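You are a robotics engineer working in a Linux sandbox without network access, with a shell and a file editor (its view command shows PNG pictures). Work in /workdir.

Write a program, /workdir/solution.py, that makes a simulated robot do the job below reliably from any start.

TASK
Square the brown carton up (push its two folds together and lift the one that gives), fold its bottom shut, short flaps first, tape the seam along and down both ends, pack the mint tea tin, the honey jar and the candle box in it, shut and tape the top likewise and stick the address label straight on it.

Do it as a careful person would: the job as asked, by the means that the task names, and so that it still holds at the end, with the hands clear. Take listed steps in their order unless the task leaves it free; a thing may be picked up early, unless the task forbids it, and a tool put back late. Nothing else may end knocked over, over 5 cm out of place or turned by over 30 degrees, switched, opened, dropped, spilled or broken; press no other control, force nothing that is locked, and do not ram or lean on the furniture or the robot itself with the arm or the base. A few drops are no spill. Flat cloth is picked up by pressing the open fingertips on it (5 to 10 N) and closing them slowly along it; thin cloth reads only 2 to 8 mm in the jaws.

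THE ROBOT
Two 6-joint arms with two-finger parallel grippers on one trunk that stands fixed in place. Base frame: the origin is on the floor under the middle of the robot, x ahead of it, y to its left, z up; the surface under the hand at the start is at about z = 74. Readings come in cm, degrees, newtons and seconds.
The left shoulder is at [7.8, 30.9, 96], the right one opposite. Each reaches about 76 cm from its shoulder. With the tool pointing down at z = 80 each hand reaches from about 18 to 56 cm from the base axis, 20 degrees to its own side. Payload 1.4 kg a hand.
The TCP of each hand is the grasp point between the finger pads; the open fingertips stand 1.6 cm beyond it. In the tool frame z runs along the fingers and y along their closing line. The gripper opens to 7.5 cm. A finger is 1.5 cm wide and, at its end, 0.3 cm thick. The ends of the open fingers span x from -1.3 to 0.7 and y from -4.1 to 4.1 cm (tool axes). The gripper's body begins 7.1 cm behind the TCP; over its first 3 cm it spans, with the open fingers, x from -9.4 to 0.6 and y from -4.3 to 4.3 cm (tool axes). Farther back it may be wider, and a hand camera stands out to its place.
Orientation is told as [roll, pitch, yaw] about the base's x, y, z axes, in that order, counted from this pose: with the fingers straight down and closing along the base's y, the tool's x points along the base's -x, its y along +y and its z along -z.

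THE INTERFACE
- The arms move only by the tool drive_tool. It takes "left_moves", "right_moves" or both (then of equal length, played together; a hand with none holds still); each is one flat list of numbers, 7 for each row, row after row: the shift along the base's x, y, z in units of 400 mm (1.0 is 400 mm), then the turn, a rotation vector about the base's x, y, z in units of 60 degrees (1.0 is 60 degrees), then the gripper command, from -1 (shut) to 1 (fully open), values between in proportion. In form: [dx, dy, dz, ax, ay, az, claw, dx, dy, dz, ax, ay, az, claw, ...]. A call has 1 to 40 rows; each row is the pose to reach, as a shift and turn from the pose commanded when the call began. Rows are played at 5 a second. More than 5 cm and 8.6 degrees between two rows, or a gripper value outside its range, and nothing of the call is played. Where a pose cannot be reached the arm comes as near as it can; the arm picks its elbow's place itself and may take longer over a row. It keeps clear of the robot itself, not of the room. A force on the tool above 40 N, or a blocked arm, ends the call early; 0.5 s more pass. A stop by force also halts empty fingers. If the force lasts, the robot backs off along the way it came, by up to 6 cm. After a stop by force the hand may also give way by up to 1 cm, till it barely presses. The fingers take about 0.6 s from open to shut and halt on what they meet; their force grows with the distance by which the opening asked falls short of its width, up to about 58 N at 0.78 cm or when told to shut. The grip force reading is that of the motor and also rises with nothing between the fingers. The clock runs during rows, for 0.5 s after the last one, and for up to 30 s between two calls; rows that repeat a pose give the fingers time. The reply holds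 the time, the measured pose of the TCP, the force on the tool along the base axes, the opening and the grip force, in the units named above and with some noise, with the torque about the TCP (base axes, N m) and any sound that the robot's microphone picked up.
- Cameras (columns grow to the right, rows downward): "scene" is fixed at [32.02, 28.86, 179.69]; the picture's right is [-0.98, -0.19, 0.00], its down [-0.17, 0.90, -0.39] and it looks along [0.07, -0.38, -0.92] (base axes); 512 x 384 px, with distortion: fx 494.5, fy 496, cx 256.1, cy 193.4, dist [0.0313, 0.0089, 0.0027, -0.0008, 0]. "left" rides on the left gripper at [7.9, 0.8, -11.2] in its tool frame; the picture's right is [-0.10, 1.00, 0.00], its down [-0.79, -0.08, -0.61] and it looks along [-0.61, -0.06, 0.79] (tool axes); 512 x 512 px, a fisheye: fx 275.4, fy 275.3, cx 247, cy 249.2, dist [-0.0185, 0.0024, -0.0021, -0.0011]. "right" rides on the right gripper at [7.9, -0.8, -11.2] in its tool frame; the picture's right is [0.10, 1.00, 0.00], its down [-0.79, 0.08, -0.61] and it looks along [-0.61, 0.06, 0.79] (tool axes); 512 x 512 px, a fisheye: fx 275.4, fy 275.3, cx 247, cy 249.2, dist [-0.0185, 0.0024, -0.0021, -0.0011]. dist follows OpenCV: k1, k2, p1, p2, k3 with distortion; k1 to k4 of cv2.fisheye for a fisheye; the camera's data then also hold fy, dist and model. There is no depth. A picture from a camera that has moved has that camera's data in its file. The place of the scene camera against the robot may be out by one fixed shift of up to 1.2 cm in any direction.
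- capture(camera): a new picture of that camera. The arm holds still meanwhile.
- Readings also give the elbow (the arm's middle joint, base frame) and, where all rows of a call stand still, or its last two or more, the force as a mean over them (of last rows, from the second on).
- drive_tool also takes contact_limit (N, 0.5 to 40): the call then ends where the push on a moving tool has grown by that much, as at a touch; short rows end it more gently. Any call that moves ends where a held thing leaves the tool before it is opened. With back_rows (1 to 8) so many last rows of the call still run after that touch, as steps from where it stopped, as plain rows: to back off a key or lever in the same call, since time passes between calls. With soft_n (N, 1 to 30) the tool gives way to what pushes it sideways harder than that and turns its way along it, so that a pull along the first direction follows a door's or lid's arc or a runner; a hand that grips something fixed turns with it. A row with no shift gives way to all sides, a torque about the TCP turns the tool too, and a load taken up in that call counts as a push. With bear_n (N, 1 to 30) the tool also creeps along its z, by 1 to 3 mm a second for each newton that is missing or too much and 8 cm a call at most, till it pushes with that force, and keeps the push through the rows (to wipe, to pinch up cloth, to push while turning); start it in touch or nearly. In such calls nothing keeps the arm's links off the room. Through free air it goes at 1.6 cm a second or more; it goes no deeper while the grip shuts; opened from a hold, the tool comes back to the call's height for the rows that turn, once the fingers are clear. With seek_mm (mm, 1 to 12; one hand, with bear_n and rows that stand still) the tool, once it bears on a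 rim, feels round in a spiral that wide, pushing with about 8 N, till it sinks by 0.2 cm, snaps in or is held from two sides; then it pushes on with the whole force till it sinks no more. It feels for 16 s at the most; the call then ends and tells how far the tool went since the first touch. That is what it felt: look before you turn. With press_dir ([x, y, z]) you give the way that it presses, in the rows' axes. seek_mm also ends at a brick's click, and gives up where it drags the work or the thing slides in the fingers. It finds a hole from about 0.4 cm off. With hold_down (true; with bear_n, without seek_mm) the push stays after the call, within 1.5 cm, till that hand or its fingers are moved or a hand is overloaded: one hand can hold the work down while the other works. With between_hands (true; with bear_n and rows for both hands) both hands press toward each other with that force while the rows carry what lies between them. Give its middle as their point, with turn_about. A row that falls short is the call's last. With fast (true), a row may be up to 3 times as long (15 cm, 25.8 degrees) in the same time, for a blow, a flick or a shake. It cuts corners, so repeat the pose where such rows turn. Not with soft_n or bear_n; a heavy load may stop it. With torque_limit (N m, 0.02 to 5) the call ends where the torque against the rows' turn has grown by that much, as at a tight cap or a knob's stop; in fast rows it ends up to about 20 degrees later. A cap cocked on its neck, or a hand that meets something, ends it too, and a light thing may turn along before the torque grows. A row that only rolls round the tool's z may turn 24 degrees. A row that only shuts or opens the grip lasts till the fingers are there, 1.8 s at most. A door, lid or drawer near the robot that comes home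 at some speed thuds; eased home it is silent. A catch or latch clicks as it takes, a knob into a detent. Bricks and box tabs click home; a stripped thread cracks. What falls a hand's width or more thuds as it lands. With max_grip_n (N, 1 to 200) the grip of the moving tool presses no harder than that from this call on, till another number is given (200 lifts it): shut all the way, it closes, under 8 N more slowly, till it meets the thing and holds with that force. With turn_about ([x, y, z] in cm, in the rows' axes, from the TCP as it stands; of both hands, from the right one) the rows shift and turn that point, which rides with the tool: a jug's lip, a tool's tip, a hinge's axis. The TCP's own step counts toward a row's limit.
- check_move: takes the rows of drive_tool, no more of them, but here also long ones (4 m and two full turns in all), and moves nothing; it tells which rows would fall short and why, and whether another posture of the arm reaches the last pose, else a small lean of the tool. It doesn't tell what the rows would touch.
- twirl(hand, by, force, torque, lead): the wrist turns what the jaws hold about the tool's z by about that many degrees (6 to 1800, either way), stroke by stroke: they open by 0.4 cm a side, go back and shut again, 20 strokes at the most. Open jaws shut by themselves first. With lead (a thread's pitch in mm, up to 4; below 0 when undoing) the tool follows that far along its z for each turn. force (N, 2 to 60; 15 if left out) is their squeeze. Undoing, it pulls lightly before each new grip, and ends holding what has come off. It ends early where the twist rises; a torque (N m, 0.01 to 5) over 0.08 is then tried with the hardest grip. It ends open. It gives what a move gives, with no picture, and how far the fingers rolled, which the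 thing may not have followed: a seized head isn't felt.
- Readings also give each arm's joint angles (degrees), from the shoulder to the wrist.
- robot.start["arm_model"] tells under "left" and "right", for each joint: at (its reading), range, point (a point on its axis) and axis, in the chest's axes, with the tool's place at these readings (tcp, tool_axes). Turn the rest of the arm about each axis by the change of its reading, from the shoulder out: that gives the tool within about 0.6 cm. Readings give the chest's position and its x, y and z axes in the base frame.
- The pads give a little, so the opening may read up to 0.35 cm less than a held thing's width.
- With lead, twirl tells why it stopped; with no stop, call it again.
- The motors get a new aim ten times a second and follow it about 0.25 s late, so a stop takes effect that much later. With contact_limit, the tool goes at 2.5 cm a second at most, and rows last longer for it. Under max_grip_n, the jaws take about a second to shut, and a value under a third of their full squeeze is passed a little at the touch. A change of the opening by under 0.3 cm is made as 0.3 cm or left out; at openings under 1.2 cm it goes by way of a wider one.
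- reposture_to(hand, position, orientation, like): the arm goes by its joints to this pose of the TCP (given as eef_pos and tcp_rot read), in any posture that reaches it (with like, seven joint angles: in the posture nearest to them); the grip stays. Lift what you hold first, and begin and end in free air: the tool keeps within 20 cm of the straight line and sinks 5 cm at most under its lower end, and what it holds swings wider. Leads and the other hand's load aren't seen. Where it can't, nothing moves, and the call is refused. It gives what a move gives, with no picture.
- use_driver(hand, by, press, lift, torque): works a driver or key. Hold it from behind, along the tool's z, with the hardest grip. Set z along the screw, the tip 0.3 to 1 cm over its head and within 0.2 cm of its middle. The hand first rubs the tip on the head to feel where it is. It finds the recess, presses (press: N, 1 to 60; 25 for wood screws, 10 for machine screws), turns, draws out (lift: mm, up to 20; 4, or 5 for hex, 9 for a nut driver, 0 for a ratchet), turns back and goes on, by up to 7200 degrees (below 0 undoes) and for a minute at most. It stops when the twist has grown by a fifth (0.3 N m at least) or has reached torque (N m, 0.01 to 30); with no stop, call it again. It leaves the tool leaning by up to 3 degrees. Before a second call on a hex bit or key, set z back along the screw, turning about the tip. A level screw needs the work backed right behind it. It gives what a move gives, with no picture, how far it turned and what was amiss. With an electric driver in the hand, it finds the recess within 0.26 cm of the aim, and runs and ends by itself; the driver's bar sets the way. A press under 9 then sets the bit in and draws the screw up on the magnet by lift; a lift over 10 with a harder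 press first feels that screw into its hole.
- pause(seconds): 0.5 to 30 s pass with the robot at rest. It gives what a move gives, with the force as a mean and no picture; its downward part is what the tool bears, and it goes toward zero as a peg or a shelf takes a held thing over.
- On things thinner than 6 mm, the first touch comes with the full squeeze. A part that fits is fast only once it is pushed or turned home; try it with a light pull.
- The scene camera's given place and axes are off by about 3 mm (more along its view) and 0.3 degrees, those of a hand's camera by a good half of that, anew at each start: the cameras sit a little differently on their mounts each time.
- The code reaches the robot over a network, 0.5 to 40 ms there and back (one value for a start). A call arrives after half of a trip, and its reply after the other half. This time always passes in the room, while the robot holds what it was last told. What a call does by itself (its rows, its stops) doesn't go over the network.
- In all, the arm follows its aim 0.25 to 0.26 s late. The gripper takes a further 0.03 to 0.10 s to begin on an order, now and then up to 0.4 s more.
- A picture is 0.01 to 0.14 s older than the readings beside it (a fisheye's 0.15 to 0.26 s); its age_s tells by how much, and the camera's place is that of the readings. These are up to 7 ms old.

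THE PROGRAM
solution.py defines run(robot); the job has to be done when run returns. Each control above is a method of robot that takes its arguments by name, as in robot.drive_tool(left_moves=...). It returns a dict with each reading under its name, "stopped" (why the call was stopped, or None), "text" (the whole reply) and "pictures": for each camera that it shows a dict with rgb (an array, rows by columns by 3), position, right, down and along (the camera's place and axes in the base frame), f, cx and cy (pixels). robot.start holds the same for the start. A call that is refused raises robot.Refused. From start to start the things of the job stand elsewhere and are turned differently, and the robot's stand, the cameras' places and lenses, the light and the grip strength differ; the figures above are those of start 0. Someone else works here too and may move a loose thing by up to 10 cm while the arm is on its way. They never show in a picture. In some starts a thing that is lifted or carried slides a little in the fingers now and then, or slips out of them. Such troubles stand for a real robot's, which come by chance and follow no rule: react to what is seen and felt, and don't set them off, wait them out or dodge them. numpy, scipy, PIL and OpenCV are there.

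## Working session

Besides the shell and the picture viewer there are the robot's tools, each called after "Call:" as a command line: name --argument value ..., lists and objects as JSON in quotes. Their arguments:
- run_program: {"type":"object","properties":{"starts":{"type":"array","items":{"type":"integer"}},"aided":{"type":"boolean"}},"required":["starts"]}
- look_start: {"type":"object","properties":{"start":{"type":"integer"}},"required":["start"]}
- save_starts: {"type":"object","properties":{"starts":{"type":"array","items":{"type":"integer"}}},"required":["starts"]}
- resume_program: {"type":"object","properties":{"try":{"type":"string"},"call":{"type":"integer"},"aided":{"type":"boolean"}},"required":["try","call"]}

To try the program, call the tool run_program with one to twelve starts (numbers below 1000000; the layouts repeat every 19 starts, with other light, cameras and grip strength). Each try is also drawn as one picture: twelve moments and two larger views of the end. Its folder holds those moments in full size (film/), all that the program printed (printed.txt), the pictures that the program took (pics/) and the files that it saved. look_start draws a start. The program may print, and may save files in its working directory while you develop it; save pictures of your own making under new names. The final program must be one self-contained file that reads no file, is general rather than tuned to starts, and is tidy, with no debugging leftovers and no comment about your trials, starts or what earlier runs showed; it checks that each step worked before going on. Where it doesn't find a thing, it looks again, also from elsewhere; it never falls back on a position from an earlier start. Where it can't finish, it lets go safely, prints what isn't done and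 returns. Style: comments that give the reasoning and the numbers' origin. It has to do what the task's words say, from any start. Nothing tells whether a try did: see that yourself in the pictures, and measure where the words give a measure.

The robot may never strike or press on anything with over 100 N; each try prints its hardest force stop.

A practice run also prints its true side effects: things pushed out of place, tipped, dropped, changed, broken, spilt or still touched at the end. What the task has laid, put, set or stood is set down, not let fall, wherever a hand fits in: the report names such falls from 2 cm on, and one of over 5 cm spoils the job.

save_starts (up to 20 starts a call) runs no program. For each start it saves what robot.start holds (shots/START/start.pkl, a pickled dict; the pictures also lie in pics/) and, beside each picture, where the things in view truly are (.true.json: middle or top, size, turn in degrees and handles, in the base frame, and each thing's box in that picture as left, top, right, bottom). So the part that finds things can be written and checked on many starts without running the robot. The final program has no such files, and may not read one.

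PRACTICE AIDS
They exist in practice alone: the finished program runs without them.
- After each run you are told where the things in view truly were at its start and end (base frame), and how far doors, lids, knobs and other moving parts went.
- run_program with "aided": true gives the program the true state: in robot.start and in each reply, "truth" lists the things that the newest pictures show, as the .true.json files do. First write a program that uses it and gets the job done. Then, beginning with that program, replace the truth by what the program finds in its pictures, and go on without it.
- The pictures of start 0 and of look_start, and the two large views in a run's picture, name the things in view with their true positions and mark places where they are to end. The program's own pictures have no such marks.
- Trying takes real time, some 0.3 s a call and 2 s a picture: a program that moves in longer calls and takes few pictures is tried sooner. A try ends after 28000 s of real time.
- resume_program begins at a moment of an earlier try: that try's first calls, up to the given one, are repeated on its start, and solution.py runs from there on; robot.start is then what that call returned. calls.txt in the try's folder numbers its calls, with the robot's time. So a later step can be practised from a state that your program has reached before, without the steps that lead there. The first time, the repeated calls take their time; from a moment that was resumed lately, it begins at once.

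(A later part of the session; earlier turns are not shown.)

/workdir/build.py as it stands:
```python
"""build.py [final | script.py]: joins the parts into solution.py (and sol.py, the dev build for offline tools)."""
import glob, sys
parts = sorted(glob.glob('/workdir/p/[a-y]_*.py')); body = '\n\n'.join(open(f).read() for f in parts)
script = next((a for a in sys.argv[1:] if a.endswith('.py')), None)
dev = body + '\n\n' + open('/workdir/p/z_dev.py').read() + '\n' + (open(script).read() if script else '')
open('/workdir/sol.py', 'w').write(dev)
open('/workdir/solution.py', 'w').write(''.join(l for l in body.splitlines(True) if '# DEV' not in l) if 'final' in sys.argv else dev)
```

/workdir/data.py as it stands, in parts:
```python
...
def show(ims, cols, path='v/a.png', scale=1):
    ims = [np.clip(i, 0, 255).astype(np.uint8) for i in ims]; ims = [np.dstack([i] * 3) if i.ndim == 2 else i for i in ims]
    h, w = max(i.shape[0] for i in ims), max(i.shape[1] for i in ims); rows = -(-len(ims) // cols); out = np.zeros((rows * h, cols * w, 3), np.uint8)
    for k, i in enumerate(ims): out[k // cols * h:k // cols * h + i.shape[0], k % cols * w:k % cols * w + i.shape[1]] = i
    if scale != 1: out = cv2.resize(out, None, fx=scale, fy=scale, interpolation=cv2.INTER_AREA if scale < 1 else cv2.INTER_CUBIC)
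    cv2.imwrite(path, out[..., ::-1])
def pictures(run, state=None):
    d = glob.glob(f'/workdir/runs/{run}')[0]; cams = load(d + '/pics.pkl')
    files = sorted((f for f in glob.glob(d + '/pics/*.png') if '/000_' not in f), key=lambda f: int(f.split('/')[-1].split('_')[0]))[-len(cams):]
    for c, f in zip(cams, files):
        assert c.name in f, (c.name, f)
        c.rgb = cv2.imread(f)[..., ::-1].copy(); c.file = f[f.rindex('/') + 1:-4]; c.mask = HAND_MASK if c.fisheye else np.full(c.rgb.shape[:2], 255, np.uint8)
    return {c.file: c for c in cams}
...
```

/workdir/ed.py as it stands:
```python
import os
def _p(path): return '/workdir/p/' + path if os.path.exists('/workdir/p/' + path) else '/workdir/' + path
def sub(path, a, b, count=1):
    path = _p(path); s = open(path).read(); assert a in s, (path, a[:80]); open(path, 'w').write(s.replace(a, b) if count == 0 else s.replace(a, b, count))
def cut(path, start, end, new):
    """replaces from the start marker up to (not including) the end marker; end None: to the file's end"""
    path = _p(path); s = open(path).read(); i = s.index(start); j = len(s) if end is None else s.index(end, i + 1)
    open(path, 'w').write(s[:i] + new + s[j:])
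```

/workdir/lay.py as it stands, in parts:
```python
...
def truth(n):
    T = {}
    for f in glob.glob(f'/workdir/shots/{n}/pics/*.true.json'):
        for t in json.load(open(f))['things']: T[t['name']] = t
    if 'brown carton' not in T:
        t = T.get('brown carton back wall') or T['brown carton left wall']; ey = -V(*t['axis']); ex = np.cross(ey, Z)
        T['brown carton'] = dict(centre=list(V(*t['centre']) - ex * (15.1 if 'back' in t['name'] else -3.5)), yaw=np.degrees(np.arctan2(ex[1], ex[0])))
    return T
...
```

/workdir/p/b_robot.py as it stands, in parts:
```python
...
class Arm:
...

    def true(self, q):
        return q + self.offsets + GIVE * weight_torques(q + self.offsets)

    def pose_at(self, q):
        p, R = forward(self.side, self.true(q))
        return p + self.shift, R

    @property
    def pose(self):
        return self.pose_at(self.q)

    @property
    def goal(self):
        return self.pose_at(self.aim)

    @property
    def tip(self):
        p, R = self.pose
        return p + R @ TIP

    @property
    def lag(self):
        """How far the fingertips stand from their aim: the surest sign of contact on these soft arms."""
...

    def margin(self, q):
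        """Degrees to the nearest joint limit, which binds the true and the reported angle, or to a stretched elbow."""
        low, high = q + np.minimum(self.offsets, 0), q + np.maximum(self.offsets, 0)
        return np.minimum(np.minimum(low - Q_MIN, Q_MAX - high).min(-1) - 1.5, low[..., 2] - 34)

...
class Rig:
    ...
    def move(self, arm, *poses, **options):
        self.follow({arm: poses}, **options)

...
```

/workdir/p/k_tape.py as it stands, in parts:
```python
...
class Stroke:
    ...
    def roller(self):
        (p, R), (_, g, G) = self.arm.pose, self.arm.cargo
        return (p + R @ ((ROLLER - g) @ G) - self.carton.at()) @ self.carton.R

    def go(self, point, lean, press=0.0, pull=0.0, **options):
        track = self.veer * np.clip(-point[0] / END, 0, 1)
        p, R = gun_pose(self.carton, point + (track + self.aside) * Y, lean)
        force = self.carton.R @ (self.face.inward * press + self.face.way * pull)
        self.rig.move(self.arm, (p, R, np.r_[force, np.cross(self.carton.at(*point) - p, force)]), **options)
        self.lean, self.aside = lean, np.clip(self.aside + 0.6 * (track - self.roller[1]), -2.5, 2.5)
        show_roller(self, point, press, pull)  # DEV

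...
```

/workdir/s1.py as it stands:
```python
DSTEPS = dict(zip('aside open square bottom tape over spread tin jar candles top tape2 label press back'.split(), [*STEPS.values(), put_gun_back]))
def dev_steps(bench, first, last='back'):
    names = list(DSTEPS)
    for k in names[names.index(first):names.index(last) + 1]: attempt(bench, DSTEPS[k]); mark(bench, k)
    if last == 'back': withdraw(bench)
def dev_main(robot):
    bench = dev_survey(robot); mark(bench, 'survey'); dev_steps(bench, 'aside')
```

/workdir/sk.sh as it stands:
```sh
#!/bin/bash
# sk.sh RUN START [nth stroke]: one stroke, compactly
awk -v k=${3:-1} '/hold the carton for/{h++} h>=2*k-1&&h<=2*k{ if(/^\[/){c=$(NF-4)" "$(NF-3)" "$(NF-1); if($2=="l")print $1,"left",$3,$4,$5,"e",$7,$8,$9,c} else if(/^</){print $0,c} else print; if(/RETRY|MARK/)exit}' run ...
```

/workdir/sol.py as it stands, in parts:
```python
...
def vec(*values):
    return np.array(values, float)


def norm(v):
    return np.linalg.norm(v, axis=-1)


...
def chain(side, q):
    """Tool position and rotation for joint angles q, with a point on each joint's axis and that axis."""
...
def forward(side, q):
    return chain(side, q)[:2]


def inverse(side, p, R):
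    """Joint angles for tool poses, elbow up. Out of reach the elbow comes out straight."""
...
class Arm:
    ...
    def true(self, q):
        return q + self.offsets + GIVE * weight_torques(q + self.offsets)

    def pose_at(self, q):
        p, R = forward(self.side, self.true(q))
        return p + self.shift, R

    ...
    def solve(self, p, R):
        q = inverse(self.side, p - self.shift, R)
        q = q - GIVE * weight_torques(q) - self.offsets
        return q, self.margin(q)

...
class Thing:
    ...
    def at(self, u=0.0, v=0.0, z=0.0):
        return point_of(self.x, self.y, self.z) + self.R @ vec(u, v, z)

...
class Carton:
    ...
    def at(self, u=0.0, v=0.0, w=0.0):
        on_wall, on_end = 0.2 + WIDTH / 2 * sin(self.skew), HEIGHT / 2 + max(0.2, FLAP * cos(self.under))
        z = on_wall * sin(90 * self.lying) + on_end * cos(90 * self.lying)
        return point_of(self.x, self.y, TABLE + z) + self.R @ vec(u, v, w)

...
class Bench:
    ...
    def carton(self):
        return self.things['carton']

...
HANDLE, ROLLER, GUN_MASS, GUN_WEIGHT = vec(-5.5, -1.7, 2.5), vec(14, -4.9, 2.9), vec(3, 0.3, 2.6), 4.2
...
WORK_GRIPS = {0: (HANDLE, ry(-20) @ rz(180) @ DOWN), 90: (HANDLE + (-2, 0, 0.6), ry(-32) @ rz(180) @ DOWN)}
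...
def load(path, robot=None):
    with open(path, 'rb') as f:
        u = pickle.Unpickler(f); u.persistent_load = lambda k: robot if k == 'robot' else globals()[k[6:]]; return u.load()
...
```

Call:
run_program --starts '[3039,3032]' --aided true

```text
start 3039: the program ran to its end; ended at 232 s after 235 calls; force stops 0; side effects: none; picture: runs/137_start3039/film.png
truly, at the start (base frame, cm): brown carton middle [40.7, -8.1, 74.2], turned -85.0 degrees; mint tea tin middle [31.5, 24.4, 78.0], turned -90.0 degrees; brown carton inside top [36.5, -8.5, 81.8], turned -85.0 degrees; honey jar middle [31.5, 17.0, 77.8], turned -90.0 degrees; candle box middle [31.5, 9.6, 77.1], turned 0.0 degrees; address label middle [49.4, 17.0, 81.5], turned -90.0 degrees; gift tray middle [31.5, 17.0, 74.7], turned -90.0 degrees; brown carton front bottom flap middle [32.1, -8.8, 74.2], turned to 0.0 degrees (shut 90.0, open 0.0); brown carton back bottom flap middle [33.3, -23.8, 75.1], turned to 0.0 degrees (shut 90.0, open 0.0); brown carton left bottom flap middle [32.2, -5.3, 74.8], turned to 0.0 degrees (shut 90.0, open 0.0); label feeder middle [52.0, 17.0, 77.7], turned -90.0 degrees; brown carton back wall middle [41.9, -23.1, 75.1], turned to 178.0 degrees (shut 90.0, open 0.0); brown carton left wall middle [40.4, -4.6, 74.8], turned to 2.0 degrees (shut 90.0, open 0.0); brown carton front top flap middle [49.3, -7.5, 74.2], turned to 0.0 degrees (shut 90.0, open 0.0); brown carton left top flap middle [48.7, -4.0, 74.8], turned to 0.0 degrees (shut 90.0, open 0.0); brown carton back top flap middle [50.5, -22.4, 75.1], turned to 0.0 degrees (shut 90.0, open 0.0)
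truly, at the end (base frame, cm): mint tea tin middle [31.5, 24.4, 78.0], turned -90.0 degrees; brown carton inside top [36.5, -8.5, 81.8], turned -85.0 degrees; honey jar middle [31.5, 17.0, 77.8], turned -90.0 degrees; candle box middle [31.5, 9.6, 77.1], turned 0.0 degrees; address label middle [49.4, 17.0, 81.5], turned -90.0 degrees; red tape gun middle [39.8, -58.9, 76.9], turned 19.0 degrees; yellow t-shirt middle [56.7, -73.7, 76.3], its own corners (two of the hem, then the upper outer ends) [[58.7, -82.5, 74.2], [64.6, -75.5, 75.5], [65.5, -68.1, 75.1], [46.6, -77.2, 74.1]], the middle of its top edge [60.0, -62.9, 75.4], 24% lying open; brown carton right bottom flap middle [34.0, -27.2, 74.4], turned to -0.0 degrees (shut 90.0, open 0.0); brown carton right wall middle [42.2, -26.6, 74.4], turned to 2.0 degrees (shut 90.0, open 0.0); brown carton back bottom flap middle [33.3, -23.8, 75.1], turned to 0.0 degrees (shut 90.0, open 0.0); brown carton right top flap middle [50.4, -25.9, 74.4], turned to -0.0 degrees (shut 90.0, open 0.0); gift tray middle [31.5, 17.0, 74.7], turned -90.0 degrees; brown carton back wall middle [41.9, -23.1, 75.1], turned to 178.0 degrees (shut 90.0, open 0.0); brown carton back top flap middle [50.5, -22.4, 75.1], turned to 0.0 degrees (shut 90.0, open 0.0)
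truly, parts that move: brown carton front bottom flap turns from 90 (shut) to 0 (open) degrees: 0 at the start, 0 to 0 on the way, 0 at the end; brown carton back bottom flap turns from 90 (shut) to 0 (open) degrees: 0 at the start, 0 to 0 on the way, 0 at the end; brown carton left bottom flap turns from 90 (shut) to 0 (open) degrees: 0 at the start, 0 to 0 on the way, 0 at the end; brown carton back wall turns from 90 (shut) to 0 (open) degrees: 178 at the start, 178 to 178 on the way, 178 at the end; brown carton left wall turns from 90 (shut) to 0 (open) degrees: 2 at the start, 2 to 2 on the way, 2 at the end; brown carton front top flap turns from 90 (shut) to 0 (open) degrees: 0 at the start, 0 to 0 on the way, 0 at the end; brown carton left top flap turns from 90 (shut) to 0 (open) degrees: 0 at the start, 0 to 0 on the way, 0 at the end; brown carton back top flap turns from 90 (shut) to 0 (open) degrees: 0 at the start, 0 to 0 on the way, 0 at the end
wall 288 cpu 15

start 3032: the program ran to its end; ended at 242 s after 237 calls; force stops 0; side effects: none; picture: runs/137_start3032/film.png
truly, at the start (base frame, cm): brown carton middle [33.3, -10.8, 74.2], turned -102.0 degrees; mint tea tin middle [26.4, 31.3, 78.0], turned -98.0 degrees; brown carton inside top [29.2, -9.9, 81.8], turned -102.0 degrees; honey jar middle [25.4, 24.0, 77.8], turned -98.0 degrees; candle box middle [24.5, 16.6, 77.1], turned -8.0 degrees; address label middle [41.7, 19.3, 81.5], turned -65.0 degrees; label feeder middle [44.1, 20.4, 77.7], turned -65.0 degrees; brown carton left wall middle [34.1, -7.4, 74.8], turned to 2.0 degrees (shut 90.0, open 0.0); brown carton left bottom flap middle [26.0, -5.7, 74.8], turned to 0.0 degrees (shut 90.0, open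 0.0); brown carton front bottom flap middle [24.9, -9.0, 74.2], turned to 0.0 degrees (shut 90.0, open 0.0); brown carton left top flap middle [42.1, -9.1, 74.8], turned to 0.0 degrees (shut 90.0, open 0.0); gift tray middle [25.4, 24.0, 74.7], turned -98.0 degrees; brown carton front top flap middle [41.8, -12.6, 74.2], turned to 0.0 degrees (shut 90.0, open 0.0); brown carton back wall middle [30.2, -25.5, 75.1], turned to 178.0 degrees (shut 90.0, open 0.0); brown carton back bottom flap middle [21.8, -23.7, 75.1], turned to 0.0 degrees (shut 90.0, open 0.0); brown carton back top flap middle [38.6, -27.3, 75.1], turned to 0.0 degrees (shut 90.0, open 0.0)
truly, at the end (base frame, cm): mint tea tin middle [26.4, 31.3, 78.0], turned -98.0 degrees; brown carton inside top [29.2, -9.9, 81.8], turned -102.0 degrees; honey jar middle [25.4, 24.0, 77.8], turned -98.0 degrees; candle box middle [24.5, 16.6, 77.1], turned -8.0 degrees; address label middle [41.7, 19.3, 81.5], turned -65.0 degrees; red tape gun middle [35.7, -59.2, 76.9], turned 33.0 degrees; yellow t-shirt middle [51.7, -68.7, 76.3], its own corners (two of the hem, then the upper outer ends) [[53.7, -77.5, 74.2], [59.6, -70.5, 75.5], [60.5, -63.1, 75.1], [41.6, -72.1, 74.1]], the middle of its top edge [55.0, -57.9, 75.4], 24% lying open; brown carton right top flap middle [37.5, -30.6, 74.4], turned to -0.0 degrees (shut 90.0, open 0.0); brown carton right wall middle [29.5, -28.9, 74.4], turned to 2.0 degrees (shut 90.0, open 0.0); gift tray middle [25.4, 24.0, 74.7], turned -98.0 degrees; brown carton back top flap middle [38.6, -27.3, 75.1], turned to 0.0 degrees (shut 90.0, open 0.0); brown carton right bottom flap middle [21.4, -27.2, 74.4], turned to -0.0 degrees (shut 90.0, open 0.0); brown carton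 back wall middle [30.2, -25.5, 75.1], turned to 178.0 degrees (shut 90.0, open 0.0); label feeder middle [44.1, 20.4, 77.7], turned -65.0 degrees; brown carton back bottom flap middle [21.8, -23.7, 75.1], turned to 0.0 degrees (shut 90.0, open 0.0)
truly, parts that move: brown carton left wall turns from 90 (shut) to 0 (open) degrees: 2 at the start, 2 to 2 on the way, 2 at the end; brown carton left bottom flap turns from 90 (shut) to 0 (open) degrees: 0 at the start, 0 to 0 on the way, 0 at the end; brown carton front bottom flap turns from 90 (shut) to 0 (open) degrees: 0 at the start, 0 to 0 on the way, 0 at the end; brown carton left top flap turns from 90 (shut) to 0 (open) degrees: 0 at the start, 0 to 0 on the way, 0 at the end; brown carton front top flap turns from 90 (shut) to 0 (open) degrees: 0 at the start, 0 to 0 on the way, 0 at the end; brown carton back wall turns from 90 (shut) to 0 (open) degrees: 178 at the start, 178 to 178 on the way, 178 at the end; brown carton back bottom flap turns from 90 (shut) to 0 (open) degrees: 0 at the start, 0 to 0 on the way, 0 at the end; brown carton back top flap turns from 90 (shut) to 0 (open) degrees: 0 at the start, 0 to 0 on the way, 0 at the end
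wall 301 cpu 15
```

```bash
cd /workdir; grep -hE "TELL|gauge|Error|Trouble|LOOK" runs/137*/out.txt
```

```text
gauge [-0.6  0.1  0.   0. ] | lab -0.0 0.1 0.0 0.2 | tap 0.6 -0.0 0.0 1.0 | car 0.1 0.4 0.1 0.3 | can -0.1 0.0 0.0 1.1 | min -0.1 0.1 0.0 2.0 | hon 0.0 -0.0 0.0 0.0 | tra 0.0 -0.1 0.0 0.9
  LOOK tape gun 35.0 -47.9 17.5  moved -0.1 0.0 -0.6 score 0.83 err 0.5 0.0 0.0 0.5
  LOOK tape gun 35.3 -57.8 35.0  moved -0.1 -0.1 1.2 score 0.81 err 0.6 0.1 0.0 1.0
  LOOK tape gun 35.2 -58.0 34.7  moved -0.1 -0.2 -0.4 score 0.71 err 0.6 -0.1 0.0 0.7
TELL lifted [-66.  43.  89.  52.  70.  79.] centre [-0.6 -0.  -0.3] handle [-0.6  0.1 -0.3] dir(tool) [-0.   0.1  0. ]
TELL L110 [-37.  32.  56.  58.  24. -31.] centre [-0.9 -0.2 -0.1] handle [-1.2 -0.3 -0.1] dir(tool) [-0.1 -0.1  0.3]
TELL L124 [-39.  47.  61.  49.  18. -30.] centre [-0.7 -0.2 -0. ] handle [-1.  -0.3  0.1] dir(tool) [-0.1 -0.1  0.3]
TELL L118 [-38.  32.  65.  52.  20. -27.] centre [-0.9 -0.5 -0.2] handle [-1.3 -0.6 -0.2] dir(tool) [-0.2 -0.1  0.3]
TELL L91 [-16. -22. 115.  25.  45. -20.] centre [-0.8 -0.4 -0.3] handle [-1.1 -0.4 -0.3] dir(tool) [-0.2 -0.1  0.3]
TELL L70 [ 26. -41. 128.  22.  91. -21.] centre [-0.8 -0.2 -0.4] handle [-1.  -0.3 -0.4] dir(tool) [-0.  -0.1  0.2]
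TELL L38 [ 83. -17. 132.   5. 154. -26.] centre [-0.5 -0.1 -0.4] handle [-0.7 -0.2 -0.5] dir(tool) [-0.1 -0.1  0.2]
TELL L36 [ 86. -11. 131.   2. 158. -25.] centre [-0.5 -0.2 -0.4] handle [-0.6 -0.2 -0.5] dir(tool) [-0.1 -0.1  0.2]
TELL L36 [ 85.  -5. 143. -17. 158. -27.] centre [-0.5 -0.  -0.3] handle [-0.7 -0.2 -0.4] dir(tool) [-0.1 -0.   0.2]
TELL L55 [ 75. -25. 143.  -1. 142. -15.] centre [-0.6 -0.  -0.4] handle [-0.9 -0.1 -0.5] dir(tool) [-0.2 -0.1  0.3]
TELL L60 [ 76. -24. 114.  28. 141. -10.] centre [-0.7 -0.2 -0.5] handle [-0.9 -0.3 -0.5] dir(tool) [-0.1 -0.1  0.2]
TELL L76 [ 16. -36. 115.  31.  80. -18.] centre [-0.9 -0.1 -0.3] handle [-1.2 -0.2 -0.4] dir(tool) [-0.2 -0.   0.3]
TELL L95 [-28.  -1.  90.  38.  34. -27.] centre [-1.  -0.2 -0.2] handle [-1.3 -0.3 -0.2] dir(tool) [-0.1 -0.1  0.3]
  LOOK tape gun 35.8 -59.2 36.0  moved 0.5 -1.2 1.3 score 0.69 err 0.7 -0.1 0.0 3.0
gauge [-0.8 -0.4  0.   0. ] | lab -0.1 0.1 0.0 0.6 | tap 0.2 1.1 0.0 0.4 | car 0.3 0.2 0.1 -0.2 | can 0.1 -0.1 0.0 0.3 | min 0.0 -0.1 0.0 2.2 | hon -0.1 -0.1 0.0 0.0 | tra -0.7 0.0 0.0 0.5
  LOOK tape gun 40.2 -50.1 1.1  moved 0.3 -0.8 0.7 score 0.66 err 0.5 0.3 0.0 1.1
  LOOK tape gun 39.7 -58.4 16.6  moved -0.1 -0.1 0.8 score 0.70 err 0.7 0.3 0.0 1.6
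  LOOK tape gun 39.4 -59.1 19.4  moved -0.3 -0.8 2.9 score 0.49 err 0.4 -0.5 0.0 4.4
TELL lifted [-65.  34. 100.  45.  69.  95.] centre [-0.5  0.  -0.4] handle [-0.5  0.  -0.3] dir(tool) [-0.1  0.   0.1]
TELL L110 [-39.  27.  58.  64.  23. -34.] centre [0.6 0.2 0.9] handle [0.6 0.1 0.8] dir(tool) [-0.   0.1  0. ]
TELL L124 [-41.  41.  67.  53.  18. -34.] centre [0.1 0.1 1. ] handle [ 0.1 -0.   1. ] dir(tool) [-0.   0.1  0.1]
TELL L118 [-39.  28.  66.  59.  20. -31.] centre [ 0.5 -0.2  0.6] handle [ 0.5 -0.2  0.6] dir(tool) [ 0.   0.  -0.1]
TELL L91 [-16. -26. 113.  32.  46. -20.] centre [ 0.4 -0.1  0.6] handle [0.5 0.  0.5] dir(tool) [-0.  -0.1 -0.2]
TELL L70 [ 33. -43. 123.  28.  98. -19.] centre [-0.2  0.1  0.4] handle [ 0.  -0.1  0.6] dir(tool) [ 0.1  0.4 -0.1]
TELL L38 [ 88. -17. 126.  17. 159. -20.] centre [-1.7  0.5  0.9] handle [-1.6  0.6  0.9] dir(tool) [ 0.1 -0.  -0.1]
TELL L36 [ 92.  -9. 123.  18. 162. -16.] centre [-2.   0.5  1.2] handle [-2.1  0.6  1.1] dir(tool) [-0.  -0.1  0. ]
TELL L36 [ 91.  -6. 137.  -2. 162. -19.] centre [-2.   0.5  1.1] handle [-2.1  0.6  1. ] dir(tool) [-0.  -0.1  0. ]
TELL L55 [ 82. -25. 138.  10. 148.  -9.] centre [-0.6  0.3  0.5] handle [-0.5  0.2  0.5] dir(tool) [-0.   0.  -0.1]
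TELL L60 [ 82. -22. 107.  38. 147.  -4.] centre [-0.3  0.2  0.5] handle [-0.2  0.3  0.5] dir(tool) [-0.   0.  -0.1]
TELL L76 [ 20. -38. 110.  38.  84. -17.] centre [0.1 0.2 0.5] handle [ 0.3 -0.   0.6] dir(tool) [0.1 0.3 0. ]
TELL L95 [-29.  -5.  88.  45.  33. -28.] centre [0.4 0.2 0.7] handle [0.5 0.2 0.8] dir(tool) [ 0.1  0.  -0.1]
  LOOK tape gun 39.3 -59.4 19.0  moved -0.1 -0.3 -0.4 score 0.51 err 0.3 -0.2 0.0 0.0
```

```bash
cd /workdir; cat > q15.py <<'E'
from data import *
np.set_printoptions(precision=1)
run = '137_start3039'
b = load(f'runs/{run}/state_aside.pkl'); bench, n = b[0], b[1]; rig = bench.rig; arm = rig.right
cams = [c for c in pictures(run).values() if c.n > n and c.name == 'right']
ims = []
for c in cams[1:14]:
    q = c.postures['right'][0]; p, R = arm.pose_at(q); r = forward(-1, q)[0]; g, G = WORK_GRIPS[0]
    t = vec(*c.truth['red tape gun']['centre']) - R @ ((vec(0, 0, 2.9) - g) @ G) + bench.gauge[:3]
    print(c.file, q.round(), 'believed-read', p - r, 'true-read', t - r, '%.1f %.1f' % (norm(p - r), norm(t - r)), c.given[0])
    ims.append(c.rgb)
show([ims[k] for k in (1, 5, 8, 9)], 4, scale=0.6)
E
python3 q15.py; tail -5 runs/137_start3039/calls.txt | cut -c1-200
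```

```text
191_right [-65.  34. 100.  35.  71.  97.] believed-read [ 2.2  3.3 -1.9] true-read [ 1.6  3.3 -2.3] 4.4 4.3 [  7.9  -0.8 -11.1]
200_right [-38.  27.  57.  54.  24. -32.] believed-read [ 1.4  1.4 -2.7] true-read [ 1.9  1.5 -1.8] 3.3 3.0 [  7.9  -0.7 -11.1]
204_right [-41.  40.  66.  44.  20. -32.] believed-read [ 1.4  1.5 -2. ] true-read [ 1.6  1.4 -1. ] 2.9 2.4 [  8.   -0.7 -11.1]
208_right [-39.  27.  66.  49.  21. -29.] believed-read [ 1.4  1.4 -2.3] true-read [ 1.9  1.3 -1.7] 3.1 2.9 [  7.9  -0.8 -11.1]
212_right [-16. -26. 113.  22.  48. -18.] believed-read [ 1.2  0.5 -4.5] true-read [ 1.6  0.5 -4. ] 4.7 4.3 [  7.9  -0.8 -11.1]
216_right [ 32. -43. 123.  17. 100. -17.] believed-read [ 1.8 -0.9 -5.6] true-read [ 1.5 -0.8 -5.2] 5.9 5.5 [  7.9  -0.7 -11.1]
220_right [ 88. -17. 125.   7. 161. -18.] believed-read [ 3.2 -1.8 -3.3] true-read [ 1.5 -1.3 -2.3] 4.9 3.0 [  7.9  -0.7 -11.1]
224_right [ 92.  -9. 123.   8. 164. -14.] believed-read [ 3.3 -1.9 -3. ] true-read [ 1.2 -1.3 -1.9] 4.9 2.6 [  7.9  -0.7 -11.1]
228_right [ 91.  -6. 137. -12. 164. -17.] believed-read [ 3.3 -1.8 -3.1] true-read [ 1.3 -1.3 -1.9] 4.8 2.7 [  7.9  -0.7 -11.1]
232_right [ 82. -25. 137.   0. 150.  -7.] believed-read [ 2.9 -2.  -3.9] true-read [ 2.4 -1.8 -3.4] 5.3 4.5 [  7.9  -0.7 -11.1]
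236_right [ 82. -22. 107.  28. 149.  -3.] believed-read [ 2.9 -2.1 -4. ] true-read [ 2.5 -1.7 -3.5] 5.3 4.7 [  8.   -0.8 -11.1]
240_right [ 21. -38. 110.  28.  86. -15.] believed-read [ 1.5 -0.7 -5.5] true-read [ 1.6 -0.5 -5.1] 5.8 5.3 [  7.9  -0.8 -11.1]
244_right [-29.  -5.  88.  35.  35. -26.] believed-read [ 1.3  1.  -3.8] true-read [ 1.7  1.2 -3.1] 4.2 3.7 [  8.   -0.7 -11.1]
231 230.4 s drive_tool
232 230.4 s check_move
233 232.2 s drive_tool
234 232.2 s capture
235 232.2 s capture
```

View /workdir/v/a.png

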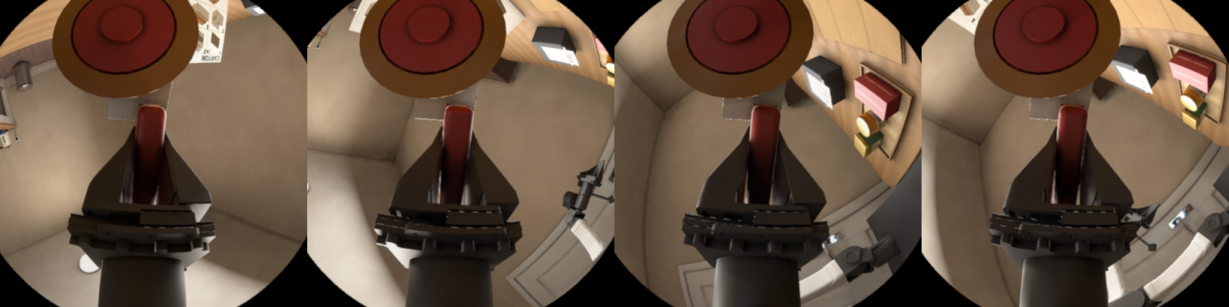

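```bash
cd /workdir; cat > q16.py <<'E'
from data import *
np.set_printoptions(precision=1)
run = '137_start3039'
b = load(f'runs/{run}/state_aside.pkl'); bench, n = b[0], b[1]; rig = bench.rig; arm = rig.right
cams = [c for c in pictures(run).values() if c.n > n and c.name == 'right']
def jac(q):
    p, R, J, A = chain(-1, q); return np.array([np.r_[np.cross(a, p - j) / 100, a] for j, a in zip(J, A)]).T
for c in cams[1:14]:
    q = c.postures['right'][0]; p, R = arm.pose_at(q); g, G = WORK_GRIPS[0]
    t = vec(*c.truth['red tape gun']['centre']) - R @ ((vec(0, 0, 2.9) - g) @ G) + bench.gauge[:3]
    J = jac(arm.true(q)); s = np.r_[(arm.shift - bench.gauge[:3]) / 100, 0, 0, 0]
    dq = np.degrees(np.linalg.solve(J, s)); out = []
    for lam in 0.02, 0.03, 0.05:
        d = J.T @ np.linalg.solve(J @ J.T + lam ** 2 * np.eye(6), s); out.append((J @ d - s)[:3] * 100)
    print(q.round()[[0, 4]], 'err', t - p, 'dq', dq.round(), '%.0f' % norm(dq), 'sv %.3f' % np.linalg.svd(J)[1][-1], *out)
E
python3 q16.py
```

```text
[-65.  71.] err [-0.6 -0.  -0.4] dq [ 6.  5. -4. -3.  0.  6.] 11 sv 0.136 [-0.  0.  0.] [-0.1  0.   0. ] [-0.2  0.1  0.1]
[-38.  24.] err [0.5 0.1 0.9] dq [ 3.  6. -4. -9.  2.  8.] 14 sv 0.063 [-0.1 -0.   0. ] [-0.1 -0.1  0. ] [-0.3 -0.1  0. ]
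[-41.  20.] err [ 0.1 -0.   1. ] dq [ 3.  6. -6. -9.  1. 10.] 16 sv 0.064 [-0.1 -0.   0. ] [-0.2 -0.1  0. ] [-0.4 -0.1  0. ]
[-39.  21.] err [ 0.5 -0.   0.6] dq [  3.   5.  -3. -11.   2.   9.] 16 sv 0.065 [-0.1 -0.1  0. ] [-0.1 -0.1  0. ] [-0.4 -0.2  0.1]
[-16.  48.] err [ 0.4 -0.   0.6] dq [ 3.  7.  0. -9.  3.  2.] 12 sv 0.120 [-0. -0.  0.] [-0.1 -0.1  0. ] [-0.2 -0.1  0.1]
[ 32. 100.] err [-0.2  0.1  0.4] dq [-9.  6.  2. -9. -9. -3.] 17 sv 0.098 [-0.1  0.1  0. ] [-0.2  0.1  0. ] [-0.4  0.3  0.1]
[ 88. 161.] err [-1.7  0.5  0.9] dq [ -9.  -2.   8. -20.  -8. -15.] 29 sv 0.082 [-0.2  0.   0.1] [-0.4  0.   0.2] [-1.   0.   0.4]
[ 92. 164.] err [-2.1  0.6  1.1] dq [ -9.  -3.  10. -24.  -6. -18.] 34 sv 0.071 [-0.3  0.   0.1] [-0.6  0.   0.2] [-1.2  0.   0.4]
[ 91. 164.] err [-2.   0.5  1.1] dq [ -9.   0.   8. -25.  -7. -18.] 34 sv 0.070 [-0.3  0.   0.1] [-0.6  0.   0.2] [-1.2  0.   0.4]
[ 82. 150.] err [-0.6  0.2  0.5] dq [-11.   0.   6. -16.  -9. -11.] 25 sv 0.100 [-0.1  0.   0.1] [-0.3  0.   0.1] [-0.8  0.   0.3]
[ 82. 149.] err [-0.4  0.3  0.4] dq [-11.  -2.   7. -14.  -9. -11.] 24 sv 0.102 [-0.1  0.   0.1] [-0.3  0.   0.1] [-0.7  0.1  0.3]
[21. 86.] err [0.2 0.2 0.5] dq [-6.  6.  3. -8. -6. -2.] 13 sv 0.098 [-0.  0.  0.] [-0.1  0.1  0. ] [-0.2  0.2  0.1]
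[-29.  35.] err [0.4 0.2 0.7] dq [ 4.  6. -1. -9.  3.  4.] 12 sv 0.103 [-0. -0.  0.] [-0.1 -0.1  0. ] [-0.2 -0.2  0.1]
```

```bash
cd /workdir; cat > /tmp/e.py <<'E'
from ed import *
sub('b_robot.py', '''    def margin(self, q):''', '''    @property
    def stray(self):
        """The error of pose where the wrist is nearly straight: the arm's shift only holds as far as 9.5 degrees of a joint go."""
        p, R = forward(self.side, self.true(self.q))
        turn = 100 * abs(inverse(self.side, p + self.shift / 100, R) - inverse(self.side, p, R)).max()
        return self.shift * (9.5 / max(turn, 9.5) - 1)

    def margin(self, q):''')
sub('k_tape.py', "return (p + R @ ((ROLLER - g) @ G) - self.carton.at()) @ self.carton.R", "return (p + self.arm.stray + R @ ((ROLLER - g) @ G) - self.carton.at()) @ self.carton.R")
sub('k_tape.py', "self.rig.move(self.arm, (p, R, np.r_[force", "self.rig.move(self.arm, (p - self.arm.stray, R, np.r_[force")
E
PYTHONPATH=. python3 /tmp/e.py; python3 build.py s1.py; sed -i "s/'sv %.3f' % np.linalg.svd(J)\[1\]\[-1\], \*out/(setattr(arm, 'q', q), t - p - arm.stray)[1]/" q16.py; python3 q16.py; grep -nE "TAPE|RETRY|SIGHT|MARK" runs/136_start3020/out.txt | sed -n '/MARK top/,$p' | cut -c1-150 | head -30
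```

```text
[-65.  71.] err [-0.6 -0.  -0.4] dq [ 6.  5. -4. -3.  0.  6.] 11 [-0.6 -0.  -0.4]
[-38.  24.] err [0.5 0.1 0.9] dq [ 3.  6. -4. -9.  2.  8.] 14 [0.5 0.1 0.9]
[-41.  20.] err [ 0.1 -0.   1. ] dq [ 3.  6. -6. -9.  1. 10.] 16 [ 0.1 -0.   1. ]
[-39.  21.] err [ 0.5 -0.   0.6] dq [  3.   5.  -3. -11.   2.   9.] 16 [ 0.5 -0.   0.6]
[-16.  48.] err [ 0.4 -0.   0.6] dq [ 3.  7.  0. -9.  3.  2.] 12 [ 0.4 -0.   0.6]
[ 32. 100.] err [-0.2  0.1  0.4] dq [-9.  6.  2. -9. -9. -3.] 17 [-0.2  0.1  0.4]
[ 88. 161.] err [-1.7  0.5  0.9] dq [ -9.  -2.   8. -20.  -8. -15.] 29 [-0.2  0.3  0.3]
[ 92. 164.] err [-2.1  0.6  1.1] dq [ -9.  -3.  10. -24.  -6. -18.] 34 [-0.3  0.3  0.4]
[ 91. 164.] err [-2.   0.5  1.1] dq [ -9.   0.   8. -25.  -7. -18.] 34 [-0.1  0.2  0.3]
[ 82. 150.] err [-0.6  0.2  0.5] dq [-11.   0.   6. -16.  -9. -11.] 25 [0.3 0.1 0.1]
[ 82. 149.] err [-0.4  0.3  0.4] dq [-11.  -2.   7. -14.  -9. -11.] 24 [0.2 0.2 0.2]
[21. 86.] err [0.2 0.2 0.5] dq [-6.  6.  3. -8. -6. -2.] 13 [0.2 0.2 0.5]
[-29.  35.] err [0.4 0.2 0.7] dq [ 4.  6. -1. -9.  3.  4.] 12 [0.4 0.2 0.7]
860:MARK top call 1372 cpu 100 clock None
908:  SIGHT seam -0.2 -1.3 roller [-1.   6.8] 0.51
1017:  TAPE L 72 72 71 70 69 70 70 69 69 66 66 66 68 67 66 64 [0. 1. 0.]
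1018:  TAPE R 28 0 57 64 61 65 65 64 65 67 67 69 69 67 65 67 [0. 0. 1.]
1019:  TAPE left end 71 70 69 70 [0. 1. 0.]
1020:  TAPE right end 65 61 64 57 [0. 0. 1.]
1021:  TAPE seam 54 72 71 70 61 3 0 0 0 0 0 0 0 0 0 1 5 6 16 58 58 [1. 1. 1.]
1022:  !! RETRY the carton's seam is not taped ['<lambda>', 'tape_seam', 'check_tape']
1037:  TAPE L 73 72 71 70 71 70 70 69 68 67 68 68 66 66 65 66 [0. 1. 0.]
1038:  TAPE R 8 21 4 58 64 66 63 66 63 63 68 66 67 68 69 67 [0. 0. 1.]
1039:  TAPE left end 71 70 71 70 [0. 1. 0.]
1040:  TAPE right end 66 64 58 4 [0. 0. 1.]
1041:  TAPE seam 67 71 72 70 38 0 0 0 0 0 0 0 0 0 1 2 8 9 49 62 60 [1. 1. 1.]
1064:  SIGHT seam 0.1 -0.3 roller [-0.3  7.9] 0.57
1173:  TAPE L 72 71 71 70 70 70 69 67 68 67 66 68 68 67 67 66 [0. 1. 0.]
1174:  TAPE R 7 25 6 62 68 66 65 65 65 65 65 68 69 66 68 68 [0. 0. 1.]
1175:  TAPE left end 71 70 70 70 [0. 1. 0.]
1176:  TAPE right end 66 68 62 6 [0. 0. 1.]
1177:  TAPE seam 65 71 70 70 71 71 70 69 69 67 13 0 0 0 10 9 30 62 61 62 63 [1. 1. 1.]
1178:  !! RETRY the carton's seam is not taped ['<lambda>', 'tape_seam', 'check_tape']
1193:  TAPE L 71 74 72 70 71 70 70 70 69 67 68 67 68 67 67 66 [0. 1. 0.]
1194:  TAPE R 15 12 65 62 63 64 62 65 67 69 71 69 69 68 70 64 [0. 0. 1.]
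1195:  TAPE left end 72 70 71 70 [0. 1. 0.]
1196:  TAPE right end 64 63 62 65 [0. 0. 1.]
1197:  TAPE seam 53 71 70 70 71 71 70 69 69 68 41 0 0 0 1 4 4 61 61 61 62 [1. 1. 1.]
1219:  SIGHT seam -0.0 -0.6 roller [-0.4  8. ] 0.60
1327:  TAPE L 68 75 73 72 70 71 70 71 70 69 70 69 67 66 66 66 [0. 1. 0.]
1328:  TAPE R 0 51 64 64 67 65 67 64 66 70 66 63 68 65 62 69 [0. 0. 1.]
1329:  TAPE left end 73 72 70 71 [0. 1. 0.]
1330:  TAPE right end 65 67 64 64 [0. 0. 1.]
```

```bash
cd /workdir; sed -n '1010,1016p' runs/136_start3020/out.txt | cut -c1-150; cat > q8.py <<'E'
from data import *
import sys
ims = []
d = f'runs/{sys.argv[1]}'; n = int(sys.argv[2])
bench = load(d + '/state_survey.pkl')[0]; cams = list(pictures(d[5:]).values())
i = max(k for k, c in enumerate(cams) if c.n <= n + 1); own = cams[i - 2:i + 1]
show([c.rgb for c in own], 3)
E
n=$(sed -n '1016p' runs/136_start3020/out.txt | grep -oE '^\[[0-9]+' | tr -d '['); python3 q8.py 136_start3020 $n
```

```text
  LOOK tape gun 40.2 -59.1 14.5  moved 0.4 -0.9 -1.0 score 0.52 err -0.0 -1.1 0.0 -0.5
[1576] l 40.9 -10.3 87.1 e 0.1 0.0 0.3 F -0 -1 -3 | rb=91 lt=90 ft=90 Bt=90 rt=95 th=88 47.3 -16.5 79.0 y-57 t90
[1578] l 27.3 45.0 103.1 e -0.1 -0.0 0.1 F 2 1 2 | rb=91 rt=95 Bt=90 ft=90 th=88 47.3 -16.5 79.0 y-57 t90
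[1580] r 27.6 -42.6 101.7 e 0.1 -0.0 0.1 F -2 -0 -4 | rb=91 Bt=90 rt=95 ft=90 lt=90 th=88 47.3 -16.5 79.0 y-57 t90
[1582] l 41.8 -14.3 96.5 e -0.1 -0.4 0.3 F -5 5 -2 | rb=91 ft=90 lt=90 Bt=90 rt=95 th=88 47.3 -16.5 79.0 y-57 t90
[1585] l 35.3 -4.5 95.9 e 0.1 -0.1 -0.2 F 4 -4 2 | rb=91 lt=90 ft=90 Bt=90 rt=95 th=88 47.3 -16.5 79.0 y-57 t90
[1588] r 40.1 -39.5 86.7 e -0.1 0.1 -0.3 F 0 1 2 | rb=91 rt=95 lt=90 Bt=90 ft=90 th=88 47.3 -16.5 79.0 y-57 t90
```

View /workdir/v/a.png

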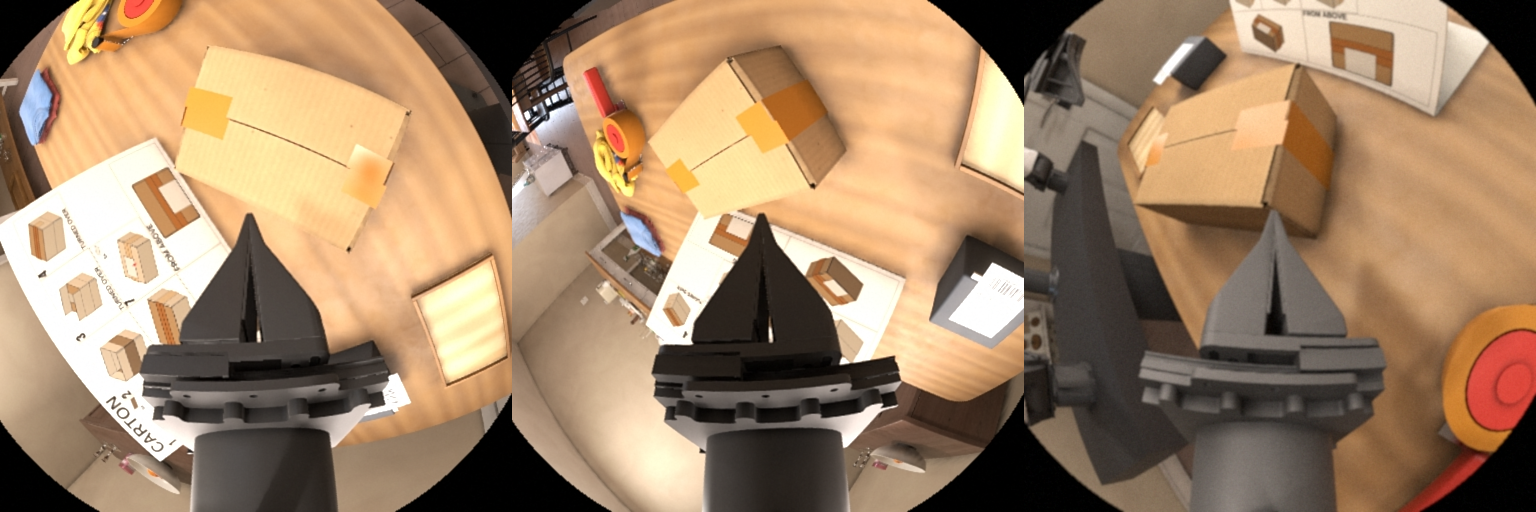

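```bash
cd /workdir; ./sk.sh 136 3020 3 | cut -c1-110 | head -52; ./sk.sh 136 3020 4 | cut -c1-110 | sed -n 15,36p
```

```text
 m 48 c 4.4  hand  left [-6.  -0.   0.2 36.1 -0. ] 0
 m 23 c 1.7  hand  left [ -8.    5.9 -46.8  71.   28.8] 4
[1447] left 37.1 -15.3 90.6 e -0.5 -0.1 -0.4 47.4 -16.5 y-57
[1449] left 37.1 -15.3 90.6 e -0.0 -0.2 -0.1 47.4 -16.5 y-57
[1451] left 37.1 -15.3 90.6 e 0.1 -0.3 0.0 47.4 -16.5 y-57
[1453] left 37.1 -15.3 90.6 e 0.1 -0.3 0.0 47.4 -16.5 y-57
[1455] left 37.1 -15.3 84.1 e 0.4 -0.3 -0.3 47.4 -16.5 y-57
  SIGHT seam -0.2 -1.3 roller [-1.   6.8] 0.51
<1458> 15.5 7.5 F 0.0 0.0 | is 15.6 -0.3 6.9 L110 a0.0 | T 14.3 -0.4 7.4  47.4 -16.5 y-57
<1460> 15.0 -2.8 F 0.0 0.0 | is 15.0 -0.3 -3.2 L124 a0.2 | T 13.3 -0.4 -2.4  47.4 -16.5 y-57
<1462> 12.9 -2.0 F 0.0 0.0 | is 13.9 0.2 -2.5 L123 a0.0 | T 12.7 0.4 -2.0  47.4 -16.5 y-57
<1464> 12.4 -1.0 F 3.0 0.0 | is 13.3 -0.1 -1.8 L123 a0.1 | T 12.8 0.3 -1.5  47.4 -16.5 y-57
<1466> 12.4 -0.3 F 5.5 1.2 | is 12.9 -0.1 -0.6 L123 a0.1 | T 12.7 0.6 -0.3 rip t90 !! heard:
<1468> 12.4 1.2 F 5.5 1.4 | is 12.8 0.1 1.2 L123 a0.1 | T 12.8 0.8 1.5 snap, rip !! None snap,
<1470> 12.4 2.7 F 5.5 1.4 | is 12.7 0.2 2.6 L121 a-0.1 | T 12.7 0.9 2.8  47.4 -16.5 y-57
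<1472> 12.4 3.4 F 4.0 1.5 | is 12.8 0.2 3.4 L120 a-0.2 | T 12.7 1.0 3.6 rip t90 !! heard:
<1474> 12.4 4.1 F 4.0 1.5 | is 12.8 0.2 4.2 L119 a-0.3 | T 12.8 0.9 4.3  47.4 -16.5 y-57
<1476> 12.4 4.8 F 4.0 1.4 | is 12.1 0.1 5.5 L119 a-0.4 | T 12.2 1.0 5.7 rip t90 !! heard:
<1478> 12.4 5.5 F 4.0 0.9 | is 6.1 -1.0 9.0 L129 a0.2 | T 5.4 -0.2 9.1  47.3 -16.5 y-57
<1480> 9.8 6.6 F 0.0 0.0 | is 9.5 0.3 6.6 L114 a0.1 | T 9.3 1.3 6.5  47.3 -16.5 y-57
<1482> 9.8 6.3 F 3.0 0.0 | is 9.7 0.2 6.4 L113 a-0.0 | T 9.2 1.3 6.6  47.3 -16.5 y-57
<1484> 9.8 6.3 F 5.5 0.0 | is 10.0 0.1 6.2 L113 a-0.1 | T 9.3 1.4 6.5  47.3 -16.5 y-57
<1486> 8.5 6.3 F 5.5 1.0 | is 7.0 -0.6 6.2 L109 a0.3 | T 6.8 1.0 6.4 rip t90 !! heard:
<1488> 7.0 6.3 F 5.5 -0.0 | is 6.5 -0.1 6.2 L101 a0.3 | T 6.4 1.6 6.3  47.3 -16.5 y-57
<1490> 5.5 6.3 F 5.5 -0.3 | is 6.3 0.1 6.2 L97 a0.3 | T 6.4 1.8 6.3  47.3 -16.5 y-57
<1492> 4.0 6.3 F 5.5 0.3 | is 4.6 0.3 6.2 L96 a0.1 | T 4.9 2.2 6.3  47.3 -16.5 y-57
<1494> 2.5 6.3 F 5.5 0.8 | is 2.1 0.0 6.2 L96 a0.1 | T 2.2 1.8 6.4  47.3 -16.5 y-57
<1496> 2.1 6.3 F 5.5 0.0 | is 2.2 0.0 6.2 L95 a0.1 | T 2.4 1.8 6.3  47.3 -16.5 y-57
[1498] left 37.1 -15.3 87.1 e 0.2 -0.2 -0.1 47.3 -16.5 y-57
[1500] left 41.0 -10.3 88.1 e 0.3 0.1 -0.4 47.3 -16.5 y-57
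[1502] left 40.9 -10.3 88.1 e 0.1 0.1 -0.3 47.3 -16.5 y-57
[1504] left 40.9 -10.3 88.1 e -0.2 0.1 -0.6 47.3 -16.5 y-57
[1506] left 40.9 -10.3 88.1 e -0.2 0.1 -0.5 47.3 -16.5 y-57
[1508] left 41.0 -10.3 84.1 e -0.3 0.2 -0.2 47.3 -16.5 y-57
<1510> 0.8 6.3 F 5.5 0.5 | is 0.5 -0.1 6.2 L91 a0.2 | T 0.7 1.8 6.3  47.3 -16.5 y-57
<1512> -0.7 6.3 F 5.5 0.3 | is -0.8 -0.1 6.2 L84 a0.2 | T -0.7 2.0 6.4  47.3 -16.5 y-57
<1514> -2.2 6.3 F 5.5 0.3 | is -2.4 -0.1 6.2 L78 a0.3 | T -2.3 1.9 6.4  47.3 -16.5 y-57
<1516> -3.7 6.3 F 5.5 0.2 | is -3.9 0.2 6.2 L71 a0.2 | T -3.8 2.2 6.4 snap t90 !! heard:
<1518> -5.2 6.3 F 5.5 0.0 | is -5.4 0.2 6.3 L63 a0.1 | T -5.3 1.9 6.4  47.3 -16.5 y-57
<1520> -6.7 6.3 F 5.5 -0.1 | is -7.6 0.2 6.1 L56 a-0.0 | T -7.6 1.8 6.3  47.3 -16.5 y-57
<1522> -8.2 6.3 F 5.5 -0.7 | is -8.1 -0.2 5.8 L45 a0.1 | T -8.5 0.2 6.4 rip t90 !! heard:
<1524> -9.7 6.3 F 5.5 -0.6 | is -9.5 -0.0 5.7 L38 a0.1 | T -10.2 0.2 6.3 rip t90 !! heard:
<1526> -10.4 6.3 F 4.0 -0.5 | is -11.2 0.1 5.1 L40 a0.1 | T -12.0 0.1 5.8  47.3 -16.5 y-57
<1528> -11.1 6.3 F 4.0 -1.0 | is -12.2 -0.3 4.2 L41 a0.3 | T -13.4 -0.1 4.7  47.3 -16.5 y-57
<1530> -12.7 2.8 F 0.0 1.0 | is -13.7 -0.1 1.5 L38 a0.4 | T -15.0 -0.1 2.2  47.3 -16.5 y-57
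<1532> -12.7 2.8 F 0.0 -0.2 | is -13.1 0.1 2.2 L37 a0.3 | T -14.6 0.1 2.8  47.3 -16.5 y-57
<1534> -12.7 2.8 F 0.0 -0.8 | is -12.5 0.0 2.8 L36 a0.3 | T -13.8 -0.0 3.6  47.3 -16.5 y-57
<1536> -12.4 2.8 F 3.0 0.0 | is -11.0 -0.5 3.4 L33 a0.6 | T -12.7 -0.5 4.1 rip t90 !! heard:
<1538> -12.4 2.8 F 5.5 0.0 | is -10.6 -0.6 3.4 L32 a1.0 | T -12.7 -0.6 4.1  47.3 -16.5 y-57
<1540> -12.4 1.9 F 5.5 1.0 | is -10.6 -0.1 2.9 L32 a1.0 | T -12.7 -0.1 3.6  47.3 -16.5 y-57
<1542> -12.4 0.4 F 5.5 1.7 | is -10.8 0.2 1.2 L32 a0.9 | T -12.8 0.1 1.9 rip t90 !! heard:
<1544> -12.4 -1.1 F 5.5 2.2 | is -10.9 0.1 -0.3 L32 a0.9 | T -12.8 0.1 0.5 rip t90 !! heard:
<1665> 12.4 2.3 F 5.5 1.4 | is 12.4 0.2 2.1 L122 a-0.0 | T 12.8 0.7 2.5  47.3 -16.5 y-57
<1667> 12.4 3.8 F 5.5 1.5 | is 12.4 0.2 3.8 L120 a-0.1 | T 12.7 0.7 4.1 rip t90 !! heard:
<1669> 12.4 4.5 F 4.0 1.6 | is 11.4 0.2 5.8 L121 a-0.3 | T 11.6 0.7 6.2 rip t90 !! heard:
<1671> 9.5 6.6 F 0.0 1.6 | is 6.5 -0.6 7.6 L116 a0.1 | T 6.8 0.6 7.6  47.3 -16.5 y-57
<1673> 9.5 6.6 F 0.0 -1.1 | is 10.4 0.4 6.0 L110 a-0.2 | T 10.4 1.3 6.4  47.3 -16.5 y-57
<1675> 9.5 6.6 F 0.0 -0.3 | is 10.4 -0.1 6.2 L110 a-0.1 | T 10.6 1.2 6.3  47.3 -16.5 y-57
<1677> 9.5 6.6 F 0.0 0.6 | is 9.4 -0.4 6.3 L112 a0.2 | T 9.7 0.6 6.5  47.3 -16.5 y-57
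<1679> 9.5 6.3 F 3.0 0.6 | is 9.4 -0.1 5.9 L112 a0.2 | T 9.5 0.7 6.3  47.3 -16.5 y-57
<1681> 9.5 6.3 F 5.5 0.6 | is 9.5 0.0 5.7 L112 a0.2 | T 9.5 0.7 6.3  47.3 -16.5 y-57
<1683> 8.0 6.3 F 5.5 1.6 | is 5.5 -0.9 6.1 L109 a0.7 | T 5.8 0.3 6.3 rip t90 !! heard:
<1685> 6.5 6.3 F 5.5 -0.2 | is 5.8 -0.0 6.1 L101 a0.7 | T 6.2 1.3 6.3  47.3 -16.5 y-57
<1687> 5.0 6.3 F 5.5 -0.7 | is 5.9 0.3 6.1 L97 a0.5 | T 6.2 1.6 6.3  47.3 -16.5 y-57
<1689> 3.5 6.3 F 5.5 -0.1 | is 4.8 0.5 6.1 L95 a0.2 | T 5.4 1.9 6.3  47.3 -16.5 y-57
<1691> 2.0 6.3 F 5.5 0.8 | is 1.6 -0.0 6.1 L96 a0.2 | T 2.0 1.4 6.4 rip t90 !! heard:
<1693> 1.6 6.3 F 5.5 0.0 | is 1.7 -0.1 6.1 L94 a0.3 | T 2.0 1.3 6.3  47.3 -16.5 y-57
[1695] left 37.3 -15.5 87.1 e -0.0 -0.2 0.0 47.3 -16.5 y-57
[1697] left 40.9 -10.7 88.1 e -0.3 -0.0 -0.8 47.3 -16.5 y-57
[1699] left 40.9 -10.7 88.1 e -0.0 0.1 -0.5 47.3 -16.5 y-57
[1701] left 40.9 -10.7 88.1 e -0.1 0.1 -0.4 47.3 -16.5 y-57
[1703] left 40.9 -10.7 88.1 e -0.2 0.1 -0.4 47.3 -16.5 y-57
[1705] left 40.9 -10.7 84.1 e -0.1 0.2 -0.2 47.3 -16.5 y-57
<1707> 0.1 6.3 F 5.5 0.5 | is -0.4 0.0 6.0 L88 a0.3 | T -0.0 1.5 6.3 rip t90 !! heard:
```

```bash
cd /workdir; python3 build.py s1.py; python3 -c "print([(s, s % 19) for s in (3020, 3038, 3058, 3024, 3026, 3028, 3030, 3034)])"
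```

```text
[(3020, 18), (3038, 17), (3058, 18), (3024, 3), (3026, 5), (3028, 7), (3030, 9), (3034, 13)]
```

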